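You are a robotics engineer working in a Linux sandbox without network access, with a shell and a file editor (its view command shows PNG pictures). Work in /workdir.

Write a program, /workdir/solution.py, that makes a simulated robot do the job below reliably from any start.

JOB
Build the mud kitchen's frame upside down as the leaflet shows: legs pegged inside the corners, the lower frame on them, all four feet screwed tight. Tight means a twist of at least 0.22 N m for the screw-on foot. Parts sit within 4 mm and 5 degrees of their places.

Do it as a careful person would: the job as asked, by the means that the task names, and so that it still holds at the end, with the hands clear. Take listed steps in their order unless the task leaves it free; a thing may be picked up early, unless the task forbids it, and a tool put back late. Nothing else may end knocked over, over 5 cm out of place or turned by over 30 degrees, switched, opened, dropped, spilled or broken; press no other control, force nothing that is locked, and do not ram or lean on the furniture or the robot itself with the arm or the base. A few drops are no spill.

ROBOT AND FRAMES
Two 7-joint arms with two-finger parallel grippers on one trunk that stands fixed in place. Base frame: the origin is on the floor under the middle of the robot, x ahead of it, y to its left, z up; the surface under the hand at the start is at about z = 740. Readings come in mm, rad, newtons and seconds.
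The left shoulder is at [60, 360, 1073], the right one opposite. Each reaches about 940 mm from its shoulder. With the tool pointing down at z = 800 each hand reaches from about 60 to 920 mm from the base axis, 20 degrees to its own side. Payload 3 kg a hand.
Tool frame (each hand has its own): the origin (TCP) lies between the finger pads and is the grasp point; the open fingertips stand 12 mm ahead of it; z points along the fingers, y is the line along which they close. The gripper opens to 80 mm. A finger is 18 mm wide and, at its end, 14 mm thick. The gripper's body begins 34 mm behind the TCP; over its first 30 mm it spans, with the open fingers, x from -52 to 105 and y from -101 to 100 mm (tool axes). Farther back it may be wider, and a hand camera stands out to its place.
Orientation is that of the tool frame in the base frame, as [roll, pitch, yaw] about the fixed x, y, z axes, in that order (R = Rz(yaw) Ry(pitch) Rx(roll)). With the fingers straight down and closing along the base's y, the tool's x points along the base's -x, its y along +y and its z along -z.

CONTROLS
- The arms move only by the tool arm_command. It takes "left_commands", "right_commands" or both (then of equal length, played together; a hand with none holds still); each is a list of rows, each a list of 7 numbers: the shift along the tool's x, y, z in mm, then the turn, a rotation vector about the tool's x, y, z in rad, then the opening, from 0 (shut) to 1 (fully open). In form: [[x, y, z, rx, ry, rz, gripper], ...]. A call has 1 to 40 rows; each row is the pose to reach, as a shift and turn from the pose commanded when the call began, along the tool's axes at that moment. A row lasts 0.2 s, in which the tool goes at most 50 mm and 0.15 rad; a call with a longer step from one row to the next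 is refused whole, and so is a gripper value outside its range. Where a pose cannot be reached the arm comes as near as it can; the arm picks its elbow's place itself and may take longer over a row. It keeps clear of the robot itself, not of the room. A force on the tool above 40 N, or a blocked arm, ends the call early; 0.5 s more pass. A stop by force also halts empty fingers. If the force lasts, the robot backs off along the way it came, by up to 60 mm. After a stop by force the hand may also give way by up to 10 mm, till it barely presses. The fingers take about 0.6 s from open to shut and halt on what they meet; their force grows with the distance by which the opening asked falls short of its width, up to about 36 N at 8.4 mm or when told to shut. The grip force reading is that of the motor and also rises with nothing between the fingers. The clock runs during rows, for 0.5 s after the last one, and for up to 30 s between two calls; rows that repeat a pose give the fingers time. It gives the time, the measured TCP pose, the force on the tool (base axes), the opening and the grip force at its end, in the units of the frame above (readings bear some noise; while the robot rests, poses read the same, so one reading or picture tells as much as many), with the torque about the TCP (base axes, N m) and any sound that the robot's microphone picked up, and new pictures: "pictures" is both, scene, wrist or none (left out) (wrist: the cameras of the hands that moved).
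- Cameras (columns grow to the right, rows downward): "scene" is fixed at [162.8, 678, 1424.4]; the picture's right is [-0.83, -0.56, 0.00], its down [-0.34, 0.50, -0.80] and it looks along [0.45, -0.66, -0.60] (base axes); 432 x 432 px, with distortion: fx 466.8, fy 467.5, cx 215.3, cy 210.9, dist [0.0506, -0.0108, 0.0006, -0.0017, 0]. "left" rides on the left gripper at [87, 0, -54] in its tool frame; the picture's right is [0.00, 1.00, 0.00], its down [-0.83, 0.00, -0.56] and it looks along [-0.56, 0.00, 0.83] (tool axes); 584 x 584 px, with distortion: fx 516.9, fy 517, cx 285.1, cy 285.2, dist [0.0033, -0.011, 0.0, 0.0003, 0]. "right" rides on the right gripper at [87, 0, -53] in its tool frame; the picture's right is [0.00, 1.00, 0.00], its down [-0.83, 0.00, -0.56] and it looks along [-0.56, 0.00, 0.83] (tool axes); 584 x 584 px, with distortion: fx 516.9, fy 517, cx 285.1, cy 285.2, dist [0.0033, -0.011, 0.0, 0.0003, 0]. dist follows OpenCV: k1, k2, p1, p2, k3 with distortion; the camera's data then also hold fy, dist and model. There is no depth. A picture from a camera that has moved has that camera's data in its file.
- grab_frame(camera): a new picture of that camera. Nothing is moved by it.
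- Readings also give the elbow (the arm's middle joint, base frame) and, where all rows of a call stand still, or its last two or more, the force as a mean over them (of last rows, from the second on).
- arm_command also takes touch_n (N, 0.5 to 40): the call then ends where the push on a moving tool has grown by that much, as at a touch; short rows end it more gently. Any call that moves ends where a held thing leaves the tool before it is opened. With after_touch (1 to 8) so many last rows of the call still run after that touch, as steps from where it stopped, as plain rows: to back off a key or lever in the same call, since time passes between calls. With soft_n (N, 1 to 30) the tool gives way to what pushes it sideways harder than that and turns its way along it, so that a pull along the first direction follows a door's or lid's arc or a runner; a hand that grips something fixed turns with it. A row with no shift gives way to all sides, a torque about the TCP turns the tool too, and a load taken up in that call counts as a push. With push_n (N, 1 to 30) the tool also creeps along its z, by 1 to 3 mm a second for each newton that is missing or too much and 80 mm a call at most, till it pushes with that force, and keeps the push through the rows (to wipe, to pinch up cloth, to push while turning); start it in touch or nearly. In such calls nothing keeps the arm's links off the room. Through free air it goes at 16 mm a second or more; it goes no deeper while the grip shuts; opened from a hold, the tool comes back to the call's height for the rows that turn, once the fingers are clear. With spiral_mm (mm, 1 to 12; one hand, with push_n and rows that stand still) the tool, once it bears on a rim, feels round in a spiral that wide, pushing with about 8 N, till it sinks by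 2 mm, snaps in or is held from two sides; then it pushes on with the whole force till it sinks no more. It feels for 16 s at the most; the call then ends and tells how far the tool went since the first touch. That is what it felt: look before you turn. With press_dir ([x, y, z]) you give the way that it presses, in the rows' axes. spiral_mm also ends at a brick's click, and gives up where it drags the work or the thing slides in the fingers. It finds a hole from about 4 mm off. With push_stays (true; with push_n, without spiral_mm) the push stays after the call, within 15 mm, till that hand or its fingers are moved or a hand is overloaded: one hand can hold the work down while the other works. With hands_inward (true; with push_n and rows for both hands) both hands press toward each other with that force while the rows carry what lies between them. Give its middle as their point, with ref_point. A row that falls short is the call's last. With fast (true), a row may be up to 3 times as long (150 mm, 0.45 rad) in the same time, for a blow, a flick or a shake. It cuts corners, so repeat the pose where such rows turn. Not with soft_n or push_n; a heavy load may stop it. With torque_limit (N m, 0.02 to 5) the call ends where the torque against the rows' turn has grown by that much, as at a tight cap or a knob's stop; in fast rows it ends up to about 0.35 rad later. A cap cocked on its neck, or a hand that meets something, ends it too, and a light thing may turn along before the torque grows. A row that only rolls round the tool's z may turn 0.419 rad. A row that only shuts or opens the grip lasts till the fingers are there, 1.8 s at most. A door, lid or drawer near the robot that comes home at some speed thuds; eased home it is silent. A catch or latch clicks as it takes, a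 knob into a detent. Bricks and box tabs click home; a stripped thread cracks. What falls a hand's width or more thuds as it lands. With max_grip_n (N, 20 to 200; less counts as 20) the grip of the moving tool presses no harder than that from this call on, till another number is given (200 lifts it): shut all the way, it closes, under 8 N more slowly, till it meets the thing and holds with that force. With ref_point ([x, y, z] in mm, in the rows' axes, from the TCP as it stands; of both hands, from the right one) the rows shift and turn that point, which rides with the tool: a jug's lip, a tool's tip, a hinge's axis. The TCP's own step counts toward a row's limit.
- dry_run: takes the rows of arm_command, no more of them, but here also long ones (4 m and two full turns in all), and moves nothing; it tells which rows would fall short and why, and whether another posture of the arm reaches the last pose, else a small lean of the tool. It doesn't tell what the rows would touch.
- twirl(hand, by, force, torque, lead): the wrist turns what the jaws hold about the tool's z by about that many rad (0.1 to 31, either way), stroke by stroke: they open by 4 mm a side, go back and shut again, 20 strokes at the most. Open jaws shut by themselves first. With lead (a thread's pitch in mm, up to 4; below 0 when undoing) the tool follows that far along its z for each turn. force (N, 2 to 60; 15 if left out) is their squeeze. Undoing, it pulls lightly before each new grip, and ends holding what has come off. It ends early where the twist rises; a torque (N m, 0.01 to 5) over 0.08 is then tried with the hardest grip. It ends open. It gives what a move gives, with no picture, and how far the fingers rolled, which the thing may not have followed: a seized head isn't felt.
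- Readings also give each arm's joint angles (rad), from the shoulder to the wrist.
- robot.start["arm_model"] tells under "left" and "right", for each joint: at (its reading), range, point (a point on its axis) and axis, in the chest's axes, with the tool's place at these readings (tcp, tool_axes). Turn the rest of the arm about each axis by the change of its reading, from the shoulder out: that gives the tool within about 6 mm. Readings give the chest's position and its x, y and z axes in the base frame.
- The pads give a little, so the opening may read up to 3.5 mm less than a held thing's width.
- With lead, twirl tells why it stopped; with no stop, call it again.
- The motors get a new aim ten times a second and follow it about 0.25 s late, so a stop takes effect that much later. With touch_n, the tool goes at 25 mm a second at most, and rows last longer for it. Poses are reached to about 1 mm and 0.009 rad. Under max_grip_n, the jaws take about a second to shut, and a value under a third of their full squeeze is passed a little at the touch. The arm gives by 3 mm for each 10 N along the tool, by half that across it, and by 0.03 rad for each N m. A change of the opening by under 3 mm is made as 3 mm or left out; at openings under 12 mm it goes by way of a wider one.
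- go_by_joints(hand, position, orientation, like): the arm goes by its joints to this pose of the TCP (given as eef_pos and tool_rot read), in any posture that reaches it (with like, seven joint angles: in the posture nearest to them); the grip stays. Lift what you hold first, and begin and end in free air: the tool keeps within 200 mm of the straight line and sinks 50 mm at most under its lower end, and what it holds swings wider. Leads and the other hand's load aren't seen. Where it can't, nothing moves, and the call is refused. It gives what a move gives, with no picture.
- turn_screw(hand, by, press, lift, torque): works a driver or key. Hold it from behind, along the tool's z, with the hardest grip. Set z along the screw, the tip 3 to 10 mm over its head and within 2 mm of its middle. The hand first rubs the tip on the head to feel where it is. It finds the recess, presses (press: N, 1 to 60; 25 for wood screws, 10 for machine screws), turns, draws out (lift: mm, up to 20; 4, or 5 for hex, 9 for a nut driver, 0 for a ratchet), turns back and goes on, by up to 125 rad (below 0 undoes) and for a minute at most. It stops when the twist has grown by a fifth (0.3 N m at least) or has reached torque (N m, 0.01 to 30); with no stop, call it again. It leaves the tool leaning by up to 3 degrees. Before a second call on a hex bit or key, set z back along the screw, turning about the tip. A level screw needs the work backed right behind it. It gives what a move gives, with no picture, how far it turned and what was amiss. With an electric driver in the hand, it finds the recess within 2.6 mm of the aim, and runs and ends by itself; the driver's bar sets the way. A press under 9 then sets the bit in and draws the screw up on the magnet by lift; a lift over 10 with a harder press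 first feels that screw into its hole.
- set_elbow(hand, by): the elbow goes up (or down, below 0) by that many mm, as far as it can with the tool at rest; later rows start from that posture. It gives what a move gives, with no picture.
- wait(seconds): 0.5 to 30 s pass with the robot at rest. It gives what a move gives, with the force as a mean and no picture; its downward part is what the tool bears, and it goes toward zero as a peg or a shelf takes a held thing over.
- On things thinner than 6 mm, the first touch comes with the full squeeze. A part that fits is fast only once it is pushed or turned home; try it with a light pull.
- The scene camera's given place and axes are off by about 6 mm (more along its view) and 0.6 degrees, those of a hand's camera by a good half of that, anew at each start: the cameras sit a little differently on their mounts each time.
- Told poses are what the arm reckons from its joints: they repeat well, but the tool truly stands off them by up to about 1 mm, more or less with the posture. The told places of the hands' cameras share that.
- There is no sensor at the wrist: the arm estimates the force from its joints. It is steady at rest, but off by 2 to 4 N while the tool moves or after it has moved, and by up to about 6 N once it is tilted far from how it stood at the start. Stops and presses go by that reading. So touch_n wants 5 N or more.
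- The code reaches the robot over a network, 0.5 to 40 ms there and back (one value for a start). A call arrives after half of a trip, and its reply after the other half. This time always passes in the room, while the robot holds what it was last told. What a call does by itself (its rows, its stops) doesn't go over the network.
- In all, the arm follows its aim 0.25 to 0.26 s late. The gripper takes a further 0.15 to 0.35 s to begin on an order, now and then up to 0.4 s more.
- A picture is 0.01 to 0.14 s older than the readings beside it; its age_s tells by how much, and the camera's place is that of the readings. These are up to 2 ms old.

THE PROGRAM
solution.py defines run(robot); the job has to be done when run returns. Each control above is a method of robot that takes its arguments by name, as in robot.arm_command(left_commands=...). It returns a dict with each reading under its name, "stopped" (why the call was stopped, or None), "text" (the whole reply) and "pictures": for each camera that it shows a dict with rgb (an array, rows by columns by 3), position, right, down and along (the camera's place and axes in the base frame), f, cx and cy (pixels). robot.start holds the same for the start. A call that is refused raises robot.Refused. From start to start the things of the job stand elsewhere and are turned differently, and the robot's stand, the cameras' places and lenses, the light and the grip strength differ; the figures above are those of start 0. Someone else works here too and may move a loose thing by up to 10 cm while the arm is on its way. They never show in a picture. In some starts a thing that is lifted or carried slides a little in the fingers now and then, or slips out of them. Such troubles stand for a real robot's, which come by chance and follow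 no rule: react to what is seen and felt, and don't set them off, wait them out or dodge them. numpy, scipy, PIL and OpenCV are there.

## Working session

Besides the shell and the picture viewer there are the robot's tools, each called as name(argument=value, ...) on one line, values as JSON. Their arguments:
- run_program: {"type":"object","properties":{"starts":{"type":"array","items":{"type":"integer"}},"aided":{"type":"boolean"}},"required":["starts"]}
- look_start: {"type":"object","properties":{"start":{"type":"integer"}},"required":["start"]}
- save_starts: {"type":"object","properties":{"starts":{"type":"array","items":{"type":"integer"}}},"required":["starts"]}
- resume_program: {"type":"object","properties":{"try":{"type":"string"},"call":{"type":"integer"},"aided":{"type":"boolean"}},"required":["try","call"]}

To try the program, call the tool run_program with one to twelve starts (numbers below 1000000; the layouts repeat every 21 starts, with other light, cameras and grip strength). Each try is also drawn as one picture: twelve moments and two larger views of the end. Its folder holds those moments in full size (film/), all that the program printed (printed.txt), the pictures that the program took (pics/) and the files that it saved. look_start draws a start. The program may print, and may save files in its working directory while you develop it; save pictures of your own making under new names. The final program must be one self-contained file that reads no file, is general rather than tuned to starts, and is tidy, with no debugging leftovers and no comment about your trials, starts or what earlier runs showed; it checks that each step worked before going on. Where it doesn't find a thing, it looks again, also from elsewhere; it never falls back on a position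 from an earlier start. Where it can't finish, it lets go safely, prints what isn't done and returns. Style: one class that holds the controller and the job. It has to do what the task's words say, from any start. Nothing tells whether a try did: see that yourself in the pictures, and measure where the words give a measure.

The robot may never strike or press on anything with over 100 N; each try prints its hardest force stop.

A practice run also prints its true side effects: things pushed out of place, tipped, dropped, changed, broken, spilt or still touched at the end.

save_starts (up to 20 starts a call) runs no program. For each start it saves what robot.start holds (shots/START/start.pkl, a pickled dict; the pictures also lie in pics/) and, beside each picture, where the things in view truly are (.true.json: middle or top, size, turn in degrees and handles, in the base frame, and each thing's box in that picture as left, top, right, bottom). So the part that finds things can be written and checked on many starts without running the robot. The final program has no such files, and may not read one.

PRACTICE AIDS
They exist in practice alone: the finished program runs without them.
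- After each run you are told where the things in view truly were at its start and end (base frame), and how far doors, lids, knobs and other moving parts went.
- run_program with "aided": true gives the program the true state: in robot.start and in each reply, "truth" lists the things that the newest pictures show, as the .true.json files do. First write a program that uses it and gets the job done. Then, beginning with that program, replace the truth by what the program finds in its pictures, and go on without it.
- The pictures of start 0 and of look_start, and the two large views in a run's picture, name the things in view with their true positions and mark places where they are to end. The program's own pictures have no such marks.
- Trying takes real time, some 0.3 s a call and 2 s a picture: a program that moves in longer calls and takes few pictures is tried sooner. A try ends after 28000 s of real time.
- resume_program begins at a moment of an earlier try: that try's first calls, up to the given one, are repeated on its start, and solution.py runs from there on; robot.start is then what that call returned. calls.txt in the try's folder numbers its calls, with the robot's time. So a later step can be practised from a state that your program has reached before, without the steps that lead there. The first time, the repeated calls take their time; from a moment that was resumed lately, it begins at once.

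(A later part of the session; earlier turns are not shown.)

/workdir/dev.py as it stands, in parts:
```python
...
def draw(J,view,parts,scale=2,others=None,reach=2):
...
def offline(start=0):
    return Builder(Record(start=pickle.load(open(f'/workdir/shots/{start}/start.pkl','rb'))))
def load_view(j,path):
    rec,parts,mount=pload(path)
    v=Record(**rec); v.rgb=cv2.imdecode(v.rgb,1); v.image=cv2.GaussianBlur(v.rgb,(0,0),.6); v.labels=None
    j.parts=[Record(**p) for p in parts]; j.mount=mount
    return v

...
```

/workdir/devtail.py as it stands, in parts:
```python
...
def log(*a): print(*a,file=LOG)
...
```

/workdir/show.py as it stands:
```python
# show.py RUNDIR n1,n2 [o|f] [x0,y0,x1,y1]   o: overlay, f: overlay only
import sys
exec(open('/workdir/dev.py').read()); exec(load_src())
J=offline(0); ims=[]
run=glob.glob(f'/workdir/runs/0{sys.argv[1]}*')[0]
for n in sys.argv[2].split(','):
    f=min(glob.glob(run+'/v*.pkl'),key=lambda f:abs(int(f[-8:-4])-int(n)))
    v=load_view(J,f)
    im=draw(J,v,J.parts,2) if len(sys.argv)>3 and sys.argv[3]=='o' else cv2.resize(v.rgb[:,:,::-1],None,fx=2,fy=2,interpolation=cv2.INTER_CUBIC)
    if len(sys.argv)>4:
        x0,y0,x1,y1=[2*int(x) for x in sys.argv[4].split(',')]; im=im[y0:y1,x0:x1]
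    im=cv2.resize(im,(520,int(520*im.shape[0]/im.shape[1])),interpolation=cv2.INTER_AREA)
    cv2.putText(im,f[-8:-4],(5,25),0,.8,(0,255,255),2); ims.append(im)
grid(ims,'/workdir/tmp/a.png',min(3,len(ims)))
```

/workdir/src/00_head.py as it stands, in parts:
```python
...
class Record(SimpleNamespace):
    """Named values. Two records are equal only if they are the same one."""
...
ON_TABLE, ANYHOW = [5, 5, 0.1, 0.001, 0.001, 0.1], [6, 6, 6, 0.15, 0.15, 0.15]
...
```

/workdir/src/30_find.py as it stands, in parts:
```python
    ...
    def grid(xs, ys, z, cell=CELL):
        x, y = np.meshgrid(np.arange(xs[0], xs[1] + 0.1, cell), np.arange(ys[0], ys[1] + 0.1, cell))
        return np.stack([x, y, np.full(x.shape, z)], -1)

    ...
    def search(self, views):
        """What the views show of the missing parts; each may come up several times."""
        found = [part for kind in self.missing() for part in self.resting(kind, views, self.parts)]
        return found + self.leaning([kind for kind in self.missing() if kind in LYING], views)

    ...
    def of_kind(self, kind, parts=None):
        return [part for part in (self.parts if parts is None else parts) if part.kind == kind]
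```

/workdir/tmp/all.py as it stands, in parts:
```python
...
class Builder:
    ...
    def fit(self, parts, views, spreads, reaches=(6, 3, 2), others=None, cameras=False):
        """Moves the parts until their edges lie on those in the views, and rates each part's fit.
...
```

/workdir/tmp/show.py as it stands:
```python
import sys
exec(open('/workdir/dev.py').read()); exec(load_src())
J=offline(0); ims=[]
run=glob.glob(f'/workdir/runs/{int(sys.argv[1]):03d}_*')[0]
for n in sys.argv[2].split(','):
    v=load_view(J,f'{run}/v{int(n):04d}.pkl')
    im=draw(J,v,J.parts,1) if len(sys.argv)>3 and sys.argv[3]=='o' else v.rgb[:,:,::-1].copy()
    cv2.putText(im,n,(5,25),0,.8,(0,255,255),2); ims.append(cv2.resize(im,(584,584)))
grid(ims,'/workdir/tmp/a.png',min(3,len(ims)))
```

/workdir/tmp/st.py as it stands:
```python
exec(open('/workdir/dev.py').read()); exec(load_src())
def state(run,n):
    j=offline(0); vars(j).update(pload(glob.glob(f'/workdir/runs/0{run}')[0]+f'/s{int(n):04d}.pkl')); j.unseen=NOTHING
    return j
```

```bash
cd /workdir && python3 show.py 40_start63 126,134,289,295,301,355 o; grep -n "fit frame" runs/040_start63/log.txt | cut -c1-120 | tail -32
```

```text
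113:    fit frame [ 683.85 -171.76  739.42] d[ 0.3  -0.26 -0.02] r[-0.02  0.01 -0.07] q1.00 n103
120:    fit frame [ 684.02 -172.71  771.11] d[-0.    0.06 -0.32] r[ 0.07 -0.36  0.12] q1.00 n18
121:    fit frame [ 684.01 -172.73  771.01] d[-0.02  0.04 -0.42] r[ 0.04 -0.32  0.12] q1.00 n18
124:    fit frame [ 640.45 -120.57  772.66] d[ 0.   -0.19 -0.15] r[ 0.01 -0.03 -0.04] q1.00 n18
125:    fit frame [ 640.43 -120.52  772.4 ] d[-0.01 -0.13 -0.41] r[ 0.05  0.24 -0.02] q1.00 n16
132:    fit frame [ 639.93 -118.79  739.98] d[-0.07  1.21 -0.02] r[ 0.    0.01 -0.32] q0.94 n98
150:    fit frame [ 640.04 -118.64  739.98] d[ 0.11  0.15 -0.  ] r[0.   0.   0.06] q0.87 n60
159:    fit frame [ 640.06 -118.8   739.95] d[ 0.02 -0.16 -0.02] r[ 0.    0.   -0.12] q0.95 n122
180:    fit frame [ 641.12 -121.1   739.98] d[ 1.06 -2.29  0.02] r[-0.01  0.01  0.07] q0.86 n152
189:    fit frame [ 641.03 -121.41  739.99] d[-0.09 -0.32  0.01] r[0.   0.   0.08] q0.94 n321
209:    fit frame [ 640.09 -119.96  739.96] d[-0.94  1.45 -0.03] r[ 0.    0.01 -0.01] q0.78 n173
220:    fit frame [ 642.57 -116.52  739.97] d[2.49 3.44 0.01] r[-0.   -0.   -0.04] q0.35 n46
221:    fit frame [ 644.63 -116.78  739.96] d[ 4.55  3.18 -0.01] r[ 0.    0.   -0.47] q0.41 n50
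461:    fit frame [629.11 -98.19 740.28] d[ 1.37 -3.63  0.01] r[0.   0.   0.23] q0.42 n91
462:    fit frame [629.78 -99.95 740.27] d[ 2.04 -5.4  -0.01] r[0.   0.   0.41] q0.58 n128
471:    fit frame [ 627.07 -101.14  740.29] d[-2.71 -1.18  0.02] r[ 0.   -0.    0.24] q0.66 n101
480:    fit frame [627.81 -97.94 740.3 ] d[0.74 3.19 0.01] r[-0.    0.    0.04] q0.57 n94
481:    fit frame [627.74 -97.56 740.3 ] d[0.68 3.58 0.02] r[-0.  0. -0.] q0.61 n101
561:    fit frame [628.8  -97.71 740.49] d[ 1.9  -2.16  0.02] r[ 0.   -0.   -0.31] q0.62 n107
570:    fit frame [628.   -99.4  740.51] d[-0.8  -1.69  0.02] r[-0.   -0.    0.55] q0.74 n95
579:    fit frame [628.3  -96.31 740.51] d[0.31 3.09 0.  ] r[-0.    0.    0.24] q0.57 n81
580:    fit frame [628.77 -95.71 740.5 ] d[ 0.77  3.69 -0.01] r[ 0.   0.  -1.5] q0.46 n68
660:    fit frame [628.94 -98.45 740.68] d[ 2.1 -2.4  0. ] r[ 0.    0.   -0.05] q0.83 n145
669:    fit frame [627.62 -99.63 740.69] d[-1.32 -1.18  0.01] r[-0.   -0.    0.41] q0.72 n93
678:    fit frame [629.04 -97.1  740.7 ] d[1.42 2.52 0.01] r[-0.   -0.   -0.44] q0.60 n83
759:    fit frame [ 629.48 -100.41  740.86] d[ 2.58 -3.98 -0.01] r[0.   0.   0.35] q0.59 n123
760:    fit frame [ 629.55 -100.42  740.86] d[ 2.65 -3.99 -0.01] r[0.   0.   0.37] q0.60 n125
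769:    fit frame [ 626.95 -101.82  740.88] d[-2.6  -1.4   0.02] r[-0.   -0.    0.11] q0.81 n106
778:    fit frame [628.08 -99.68 740.9 ] d[1.13 2.14 0.02] r[ 0.  -0.  -0.2] q0.70 n130
860:    fit frame [ 628.52 -100.96  741.02] d[ 1.47 -4.04 -0.01] r[0.   0.   0.28] q0.65 n142
869:    fit frame [624.24 -99.27 741.  ] d[-4.29  1.69 -0.02] r[0.   0.   0.55] q0.68 n97
878:    fit frame [623.93 -98.9  740.99] d[-0.3   0.37 -0.02] r[0.   0.   0.06] q0.70 n116
```

View /workdir/tmp/a.png

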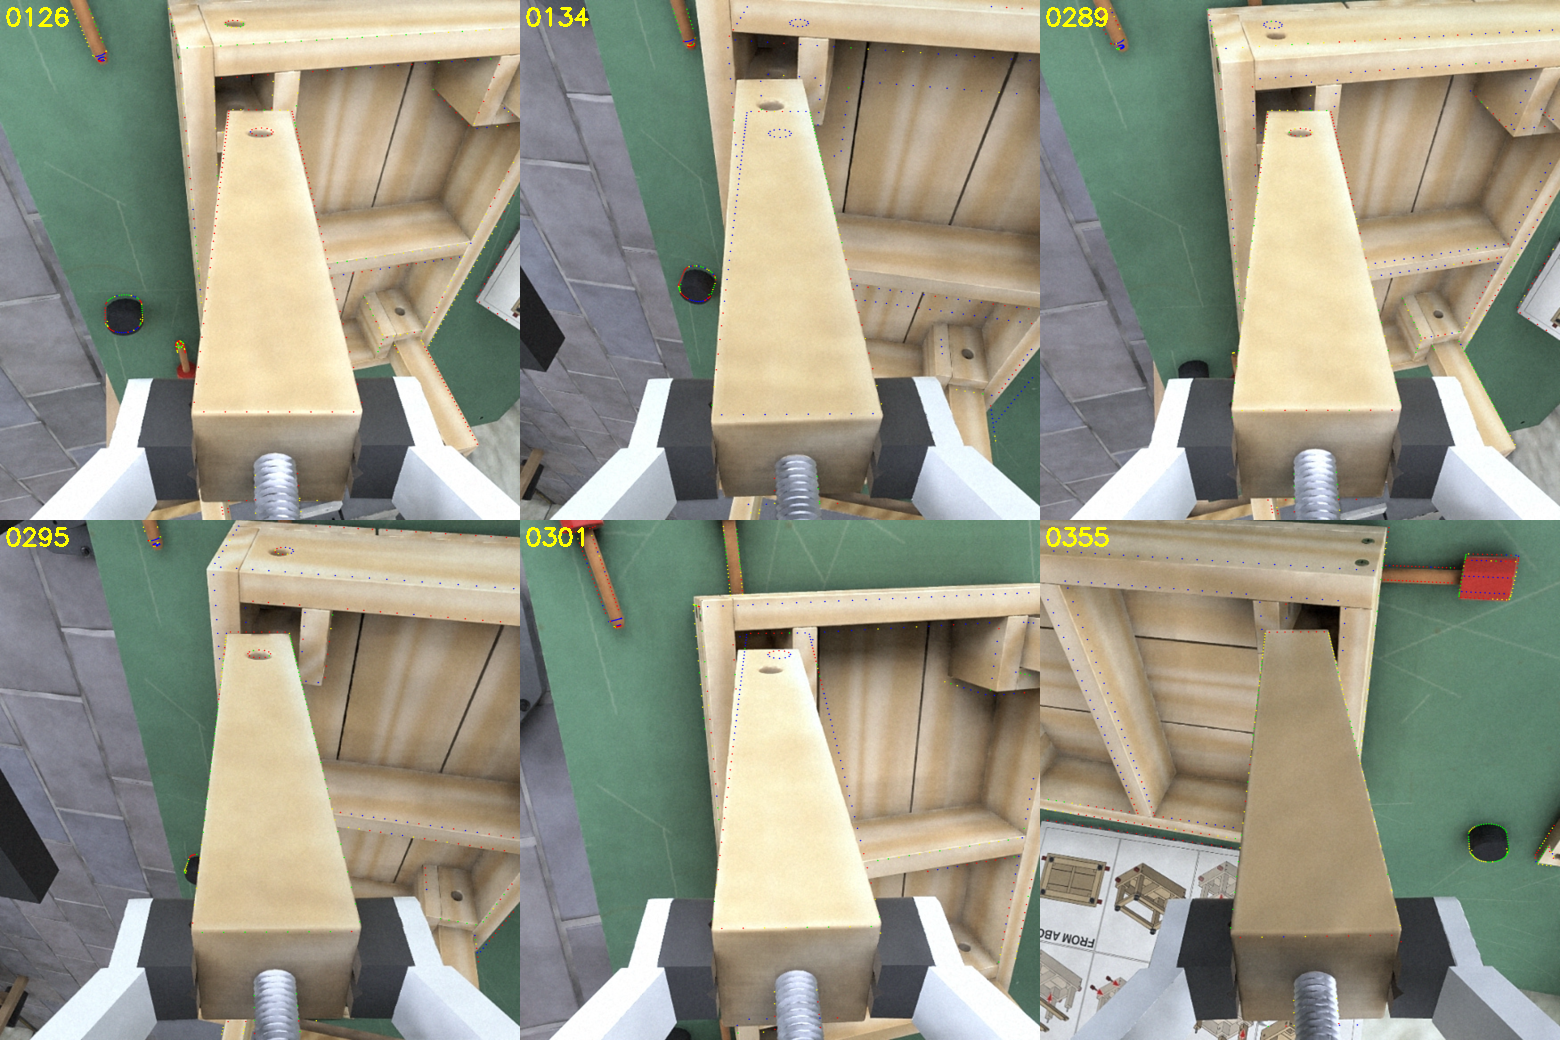

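```bash
cd /workdir && cat > tmp/g1.py <<'E'
exec(open('/workdir/tmp/st.py').read())
d='/workdir/runs/040_start63'
j=state('40_start63',279)
print('model',j.frame.p,Rotation.from_matrix(j.frame.R).as_euler('xyz',degrees=True),j.frame.quality, j.mount,j.bias)
parts=j.parts; fr=j.frame
J=offline(0)
V=[load_view(J,f) for f in sorted(glob.glob(d+'/v*.pkl')) if 247<int(f[-8:-4])<=279]
print(len(V))
for name,sp in (('table',ON_TABLE),('free',ANYHOW)):
    t=Record(kind='frame',p=fr.p,R=fr.R)
    j.fit([t],V,[sp],(12,8,5,3,2),[p for p in parts if p is not fr])
    print(name,t.p,Rotation.from_matrix(t.R).as_euler('xyz',degrees=True),t.quality,t.support)
for n in (289,295,301,355):
    f=min(glob.glob(d+'/v*.pkl'),key=lambda f:abs(int(f[-8:-4])-n)); v=load_view(J,f); fr2=J.of_kind('frame')[0]
    t=Record(kind='frame',p=fr2.p,R=fr2.R); J.fit([t],[v],[ANYHOW],(24,16,12,8,5,3,2),[p for p in J.parts if p is not fr2])
    print(n,t.p,Rotation.from_matrix(t.R).as_euler('xyz',degrees=True),t.quality,t.support)
ims=[draw(j,v,[fr],1,[p for p in parts if p is not fr]) for v in (V[0],V[1],V[2],V[8],V[9],V[10])]
grid(ims,'/workdir/tmp/a.png',3)
E
python3 tmp/g1.py
```

```text
model [627.74 -94.56 740.28] [-0.01 -0.12 89.28] 0.6140261069874584 {'left': array([-3.75,  4.  ,  3.73, -0.  ,  0.01,  0.  ]), 'right': array([ 0.34,  1.97,  0.42, -0.  ,  0.  , -0.  ])} {'left': array([ 0.46, -0.46,  0.29]), 'right': array([ 0.05,  1.25, -0.83])}
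16
table [627.68 -94.53 740.43] [ 0.   -0.19 89.3 ] 0.6692104490754329 2280
free [626.25 -93.34 744.12] [ 0.24 -1.4  89.62] 0.7224147891392259 2501
289 [626.21 -92.54 744.64] [-0.36 -2.02 90.  ] 0.7477876106194691 169
295 [627.39 -97.34 743.27] [ 0.72 -1.14 89.53] 0.8979591836734694 132
301 [624.11 -93.9  746.4 ] [-0.49 -1.62 89.92] 0.7361111111111112 106
355 [624.95 -94.11 744.96] [ 0.7  -1.07 89.59] 0.8579881656804734 145
```

View /workdir/tmp/a.png

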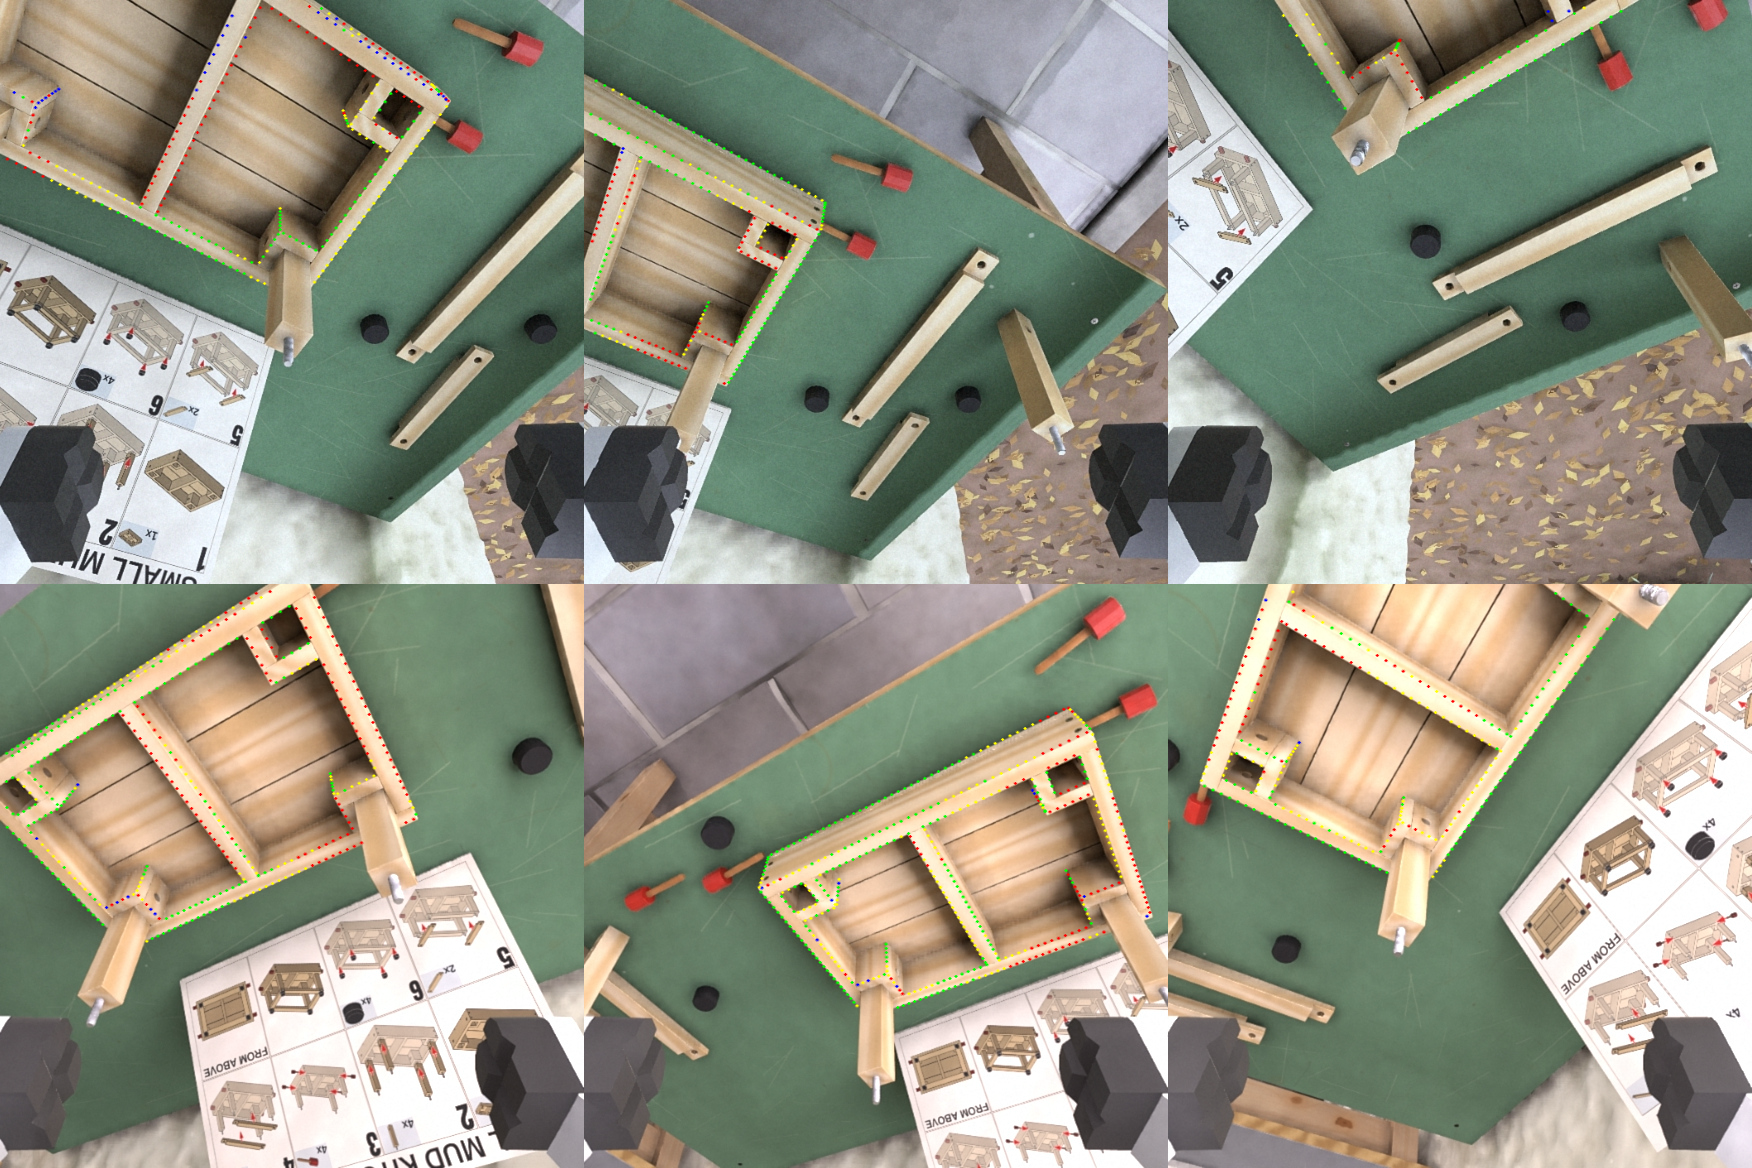

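```bash
cd /workdir && cat > tmp/c2.py <<'E'
import re,glob,numpy as np
pat=re.compile(r' #(\d+) (\d+)s (\S+) (.) n(\d+) p\[(.*?)\] F\[(.*?)\]')
tot=0
for d in sorted(glob.glob('/workdir/runs/028*')+glob.glob('/workdir/runs/030*')+glob.glob('/workdir/runs/040*')):
    R=[]
    for l in open(d+'/log.txt'):
        if m:=pat.match(l):
            s=re.search(r'STOP row (\d+)',l); R.append((int(m[1]),m[3],eval(m[6]),eval(m[7]),int(s[1]) if s else 0,int(m[5]),"'touch_n': 12" in l))
    for i,r in enumerate(R):
        if r[1]=='carry<fit_leg' and r[6]:
            tot+=1; seq=[r]
            for x in R[i+1:i+6]:
                if x[1] in('carry<fit_leg','fit_leg<fit_next'): seq.append(x)
                else: break
            if r[4] or len(seq)>2:
                if d.endswith('63') and r[0]>200: continue
                print(d[-11:],r[0],' | '.join(f"{x[4]}/{x[5]} z{x[2][2]:.0f} F{x[3]}" for x in seq))
print(tot)
E
python3 tmp/c2.py | cut -c1-250
```

```text
040_start63 128 18/23 z970 F(0.9, 1.8, -1.8) | 5/13 z960 F(1.1, -1.2, -0.6) | 3/10 z960 F(-0.4, 2.0, -1.9) | 3/10 z953 F(1.4, -1.8, -6.8) | 0/5 z997 F(-1.5, -0.5, -9.0)
124
```

```bash
cd /workdir && awk '/STATE/{s=$2} s>=95 && s<=124' runs/040_start69/log.txt | grep -v "survey<survey\|look . survey\|LOOSE" | cut -c1-200 | head -60
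```

```text
STATE 96
PLAN foot [ 601.15 -268.93  739.99] PARK [ 540. -420.  740.]
PICK foot right [ 601.15 -268.93  739.99] tilt 15 ease 21
 #97 172s go_home<go l n24 p[432.2, 453.0, 1143.2] F[-1.0, 0.0, -1.1] w49.8 q[-0.2 -0.5  0.   2.4 -0.1  1.3 -1.3]    
 #98 174s go_home<go l n5 p[398.7, 599.6, 1199.6] F[0.3, -1.4, -0.2] w49.8 q[-0.4 -0.5 -0.2  2.2 -0.1  1.4 -1.1]    
 #99 177s go<hover r n13 p[563.7, -233.0, 856.2] F[-1.1, 0.5, -2.9] w50.4 q[-0.2  0.3  0.4  2.4 -0.8  0.5  1.7]    
 #100 look r hover<pick<pick
    fit foot [ 599.72 -269.25  739.98] d[-1.43 -0.33 -0.01] r[0. 0. 0.] q0.96 n69
 #101 178s go<pick r n2 p[593.0, -263.3, 795.5] F[-1.5, 1.4, -1.2] w50.4 q[-0.1  0.5  0.3  2.2 -1.   0.4  1.8]    
 #102 179s pick<pick r n1 p[597.4, -266.1, 777.1] F[-2.0, 0.2, 0.2] w50.4 q[-0.1  0.6  0.3  2.2 -1.   0.4  1.8]    
 #103 180s pick<pick r n3 p[600.3, -269.3, 756.9] F[-0.5, 0.7, -0.3] w50.4 q[-0.1  0.6  0.2  2.2 -1.1  0.4  1.8] {'touch_n': 12}   
 #104 182s set_jaws<pick r n1 p[600.3, -269.3, 756.8] F[-0.2, 0.8, -0.5] w32.7 q[-0.1  0.6  0.2  2.2 -1.1  0.4  1.8] {'max_grip_n': 200}   
 #105 183s pick<pick r n3 p[599.7, -268.9, 788.8] F[-1.0, 0.3, -0.8] w32.7 q[-0.2  0.5  0.3  2.2 -1.   0.4  1.7]    
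 #106 look r check_load<pick<pick
    fit foot [ 599.95 -269.25  772.22] d[ 0.83 -0.4   0.25] r[-0. -0. -0.] q1.00 n32
    fit foot [ 599.73 -268.69  772.5 ] d[0.61 0.16 0.53] r[-0.46 -0.6   0.02] q1.00 n32
 #107 185s go<bring r n6 p[539.9, -419.3, 787.0] F[0.3, 1.8, -1.1] w32.7 q[-0.4  0.4  0.1  2.4 -1.2  0.2  1.6]    
 #108 look r check_load<bring<relocate
    fit foot [ 539.97 -419.13  770.3 ] d[-0.13  0.58 -0.12] r[-0. -0. -0.] q1.00 n32
    fit foot [ 539.83 -418.89  770.51] d[-0.26  0.83  0.09] r[-0.42 -0.58  0.  ] q1.00 n32
PUT [ 540. -420.  740.]
 #109 187s put_down<put_down r n8 p[540.0, -419.6, 757.0] F[-1.3, 1.6, 0.4] w32.7 q[-0.3  0.5  0.1  2.4 -1.3  0.2  1.8] {'touch_n': 10}  STOP row 8 (right hand): F changed by as much as was asked; the
 #110 188s set_jaws<draw_off r n1 p[540.0, -419.6, 757.0] F[-1.3, 1.4, -0.1] w49.8 q[-0.3  0.5  0.1  2.4 -1.3  0.2  1.8]    
 #111 189s draw_off<let_go r n3 p[529.0, -411.0, 809.7] F[-0.9, 0.1, -1.3] w49.8 q[-0.4  0.3  0.2  2.5 -1.1  0.2  1.6]    
 #112 190s go<hover r n2 p[501.6, -384.4, 857.0] F[-1.2, -0.4, -0.6] w49.8 q[-0.4  0.1  0.3  2.7 -0.8  0.2  1.4]    
 #113 look r hover<put_down<put_down
    fit foot [ 539.62 -419.18  739.99] d[-0.38  0.82 -0.01] r[ 0.  0. -0.] q0.97 n70
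STATE 113
PICK leg right [ 889.61 -160.59  740.11] tilt 30 ease 30
 #114 193s go<hover r n10 p[816.7, -178.0, 987.6] F[-1.1, 0.0, -2.8] w49.8 q[-0.3  0.7  0.6  1.6 -0.7  0.5  0.4]    
 #115 look r hover<pick<pick
    fit leg [ 888.52 -159.36  740.12] d[-1.09  1.23  0.02] r[ 0.03  0.01 -1.62] q0.92 n141
 #116 194s go<pick r n2 p[869.4, -164.2, 940.7] F[-0.8, -0.2, -2.3] w49.8 q[-0.2  0.9  0.6  1.3 -0.7  0.6  0.4]    
 #117 195s pick<pick r n2 p[879.6, -162.3, 923.0] F[-0.4, 2.3, 1.6] w49.8 q[-0.1  1.   0.5  1.2 -0.7  0.6  0.4]    
 #118 196s pick<pick r n2 p[888.9, -159.4, 905.1] F[-0.3, 0.1, -0.6] w49.8 q[-0.1  1.1  0.5  1.1 -0.7  0.6  0.4] {'touch_n': 12}   
 #119 198s set_jaws<pick r n1 p[889.0, -159.6, 904.9] F[0.1, 0.1, -1.2] w30.0 q[-0.1  1.1  0.5  1.1 -0.7  0.6  0.4] {'max_grip_n': 200}   
 #120 199s pick<pick r n3 p[889.0, -159.5, 936.9] F[-0.1, 1.8, -1.9] w30.0 q[-0.1  1.   0.6  1.1 -0.7  0.6  0.4]    
 #121 look r check_load<pick<pick
    fit leg [ 885.4  -160.61  772.14] d[-2.81 -1.27  0.02] r[-0.26 -0.41  0.52] q0.90 n61
    fit leg [ 882.47 -161.22  771.84] d[-5.73 -1.89 -0.28] r[-0.47  0.84 -0.12] q0.86 n57
 #122 204s go<bring r n23 p[682.9, -88.7, 992.9] F[-0.6, 1.1, -2.8] w30.0 q[ 0.1  0.4  0.4  1.9 -1.2  0.7  1.5]    
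 #123 look r check_load<bring<fit_leg
    fit leg [ 709.1  -125.43  834.55] d[3.04 1.27 0.05] r[0.47 0.69 0.15] q0.97 n66
    fit leg [ 709.96 -125.57  834.8 ] d[3.89 1.13 0.31] r[0.42 0.28 0.08] q0.97 n66
    fit frame [641.45  39.29 739.97] d[0. 0. 0.] r[0. 0. 0.] q0.00 n0
    fit frame [641.45  39.29 739.97] d[0. 0. 0.] r[0. 0. 0.] q0.00 n0
SETBACK 123 the frame isn't where it was fit_next>fit_leg>see_frame
STATE 123
 #124 206s free_hands<build r n5 p[682.6, -89.2, 1027.2] F[0.2, 1.5, -1.3] w30.0 q[ 0.1  0.3  0.4  1.9 -1.1  0.8  1.4]    
 #125 208s free_hands<build r n6 p[888.3, -160.3, 936.1] F[1.1, 0.9, -1.7] w30.0 q[-0.2  1.   0.6  1.2 -0.8  0.6  0.4]    
PUT [ 888.52 -159.36  740.12]
 #126 210s put_down<put_down r n9 p[889.3, -160.8, 905.2] F[-0.4, 1.6, 0.7] w30.0 q[-0.1  1.1  0.6  1.1 -0.8  0.6  0.4] {'touch_n': 10}   
 #127 211s set_jaws<draw_off r n1 p[889.2, -160.6, 904.1] F[-0.2, 0.4, -0.6] w50.0 q[-0.1  1.1  0.6  1.1 -0.8  0.6  0.4]    
 #128 213s draw_off<let_go r n3 p[862.2, -166.8, 951.7] F[0.1, 1.1, 0.3] w50.0 q[-0.2  0.9  0.7  1.3 -0.8  0.6  0.5]    
 #129 214s go<hover r n2 p[813.6, -177.0, 987.0] F[-1.8, 0.1, 0.6] w50.0 q[-0.3  0.7  0.7  1.6 -0.8  0.5  0.5]    
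 #130 look r hover<put_down<put_down
    fit leg [ 889.56 -158.88  740.13] d[1.04 0.48 0.01] r[ 0.03  0.01 -0.8 ] q0.92 n142
 #131 215s set_jaws<free_hands r n1 p[813.7, -176.8, 986.9] F[-1.6, 0.0, 0.0] w61.9 q[-0.3  0.7  0.7  1.6 -0.8  0.5  0.5]    
 #132 216s free_hands<build r n3 p[793.8, -181.0, 1021.0] F[-0.5, 0.1, 0.4] w61.9 q[-0.4  0.6  0.7  1.7 -0.8  0.5  0.5]    
 #133 218s free_hands<build r n5 p[805.8, -179.9, 1041.9] F[-1.5, 0.2, -0.4] w61.9 q[-0.1  0.9  0.7  0.9 -0.6  1.5  0.2]    
```

```bash
cd /workdir; ls; wc -l src/*; cat mkf.sh; cat mkr.py; cat sub.py
```

```text
__pycache__
bak
base.py
dev.py
devtail.py
ex1.py
ex10.py
ex11.py
ex12.py
ex13.py
ex2.py
ex3.py
ex4.py
ex5.py
ex6.py
ex7.py
ex8.py
ex9.py
exlib.py
kin.py
kin.sh
layouts.py
mk.sh
mkf.sh
mkr.py
mont.py
pics
pk.py
runs
s0.py
sab.py
shots
show.py
solution.py
src
start0
stats.py
sub.py
sv.py
tmp
   323 src/00_head.py
   231 src/10_motion.py
   186 src/20_vision.py
   346 src/30_find.py
   350 src/40_plan.py
   246 src/50_handle.py
   298 src/60_job.py
    32 src/70_run.py
  2012 total
#!/bin/sh
# the final build
cd /workdir
{ cat src/00_head.py 2>/dev/null; cat src/10_motion.py src/20_vision.py src/30_find.py src/40_plan.py src/50_handle.py src/60_job.py src/70_run.py; printf '\n\ndef run(robot):\n    Builder(robot).build()\n'; } > solution.py
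# mkr.py STEPS run:call ...   dev build that picks its state by the robot's clock
import sys,glob,re
src=''.join(open(f).read() for f in sorted(glob.glob('/workdir/src/*.py')))+open('/workdir/devtail.py').read()
states={}
for a in sys.argv[2:]:
    r,n=a.split(':'); d=glob.glob(f'/workdir/runs/0{r}')[0]
    c=[(float(m[2]),{'l':'left','r':'right'}[m[3]],eval(m[4])) for l in open(d+'/log.txt') if (m:=re.match(r' #(\d+) (\d+)s \S+ (.) n\d+ p\[(.*?)\]',l)) and int(m[1])<=int(n)][-1]
    states[c]=f'{d}/s{int(n):04d}.pkl'; open(states[c]).close()
print(states)
open('/workdir/solution.py','w').write(src+f"STATES={states!r}; STEPS={sys.argv[1]}\n")
def sub(f,a,b,n=1):
    f='/workdir/'+(f if '/' in f or f.startswith(('dev','kin','sab')) else 'src/'+f)
    s=open(f).read(); assert s.count(a)>=1,(f,a); open(f,'w').write(s.replace(a,b,n))
def cut(f,a,b,new):
    f='/workdir/'+(f if '/' in f or f.startswith(('dev','kin','sab')) else 'src/'+f)
    s=open(f).read(); i=s.index(a); j=s.index(b,i) if b else len(s); open(f,'w').write(s[:i]+new+s[j:])
```

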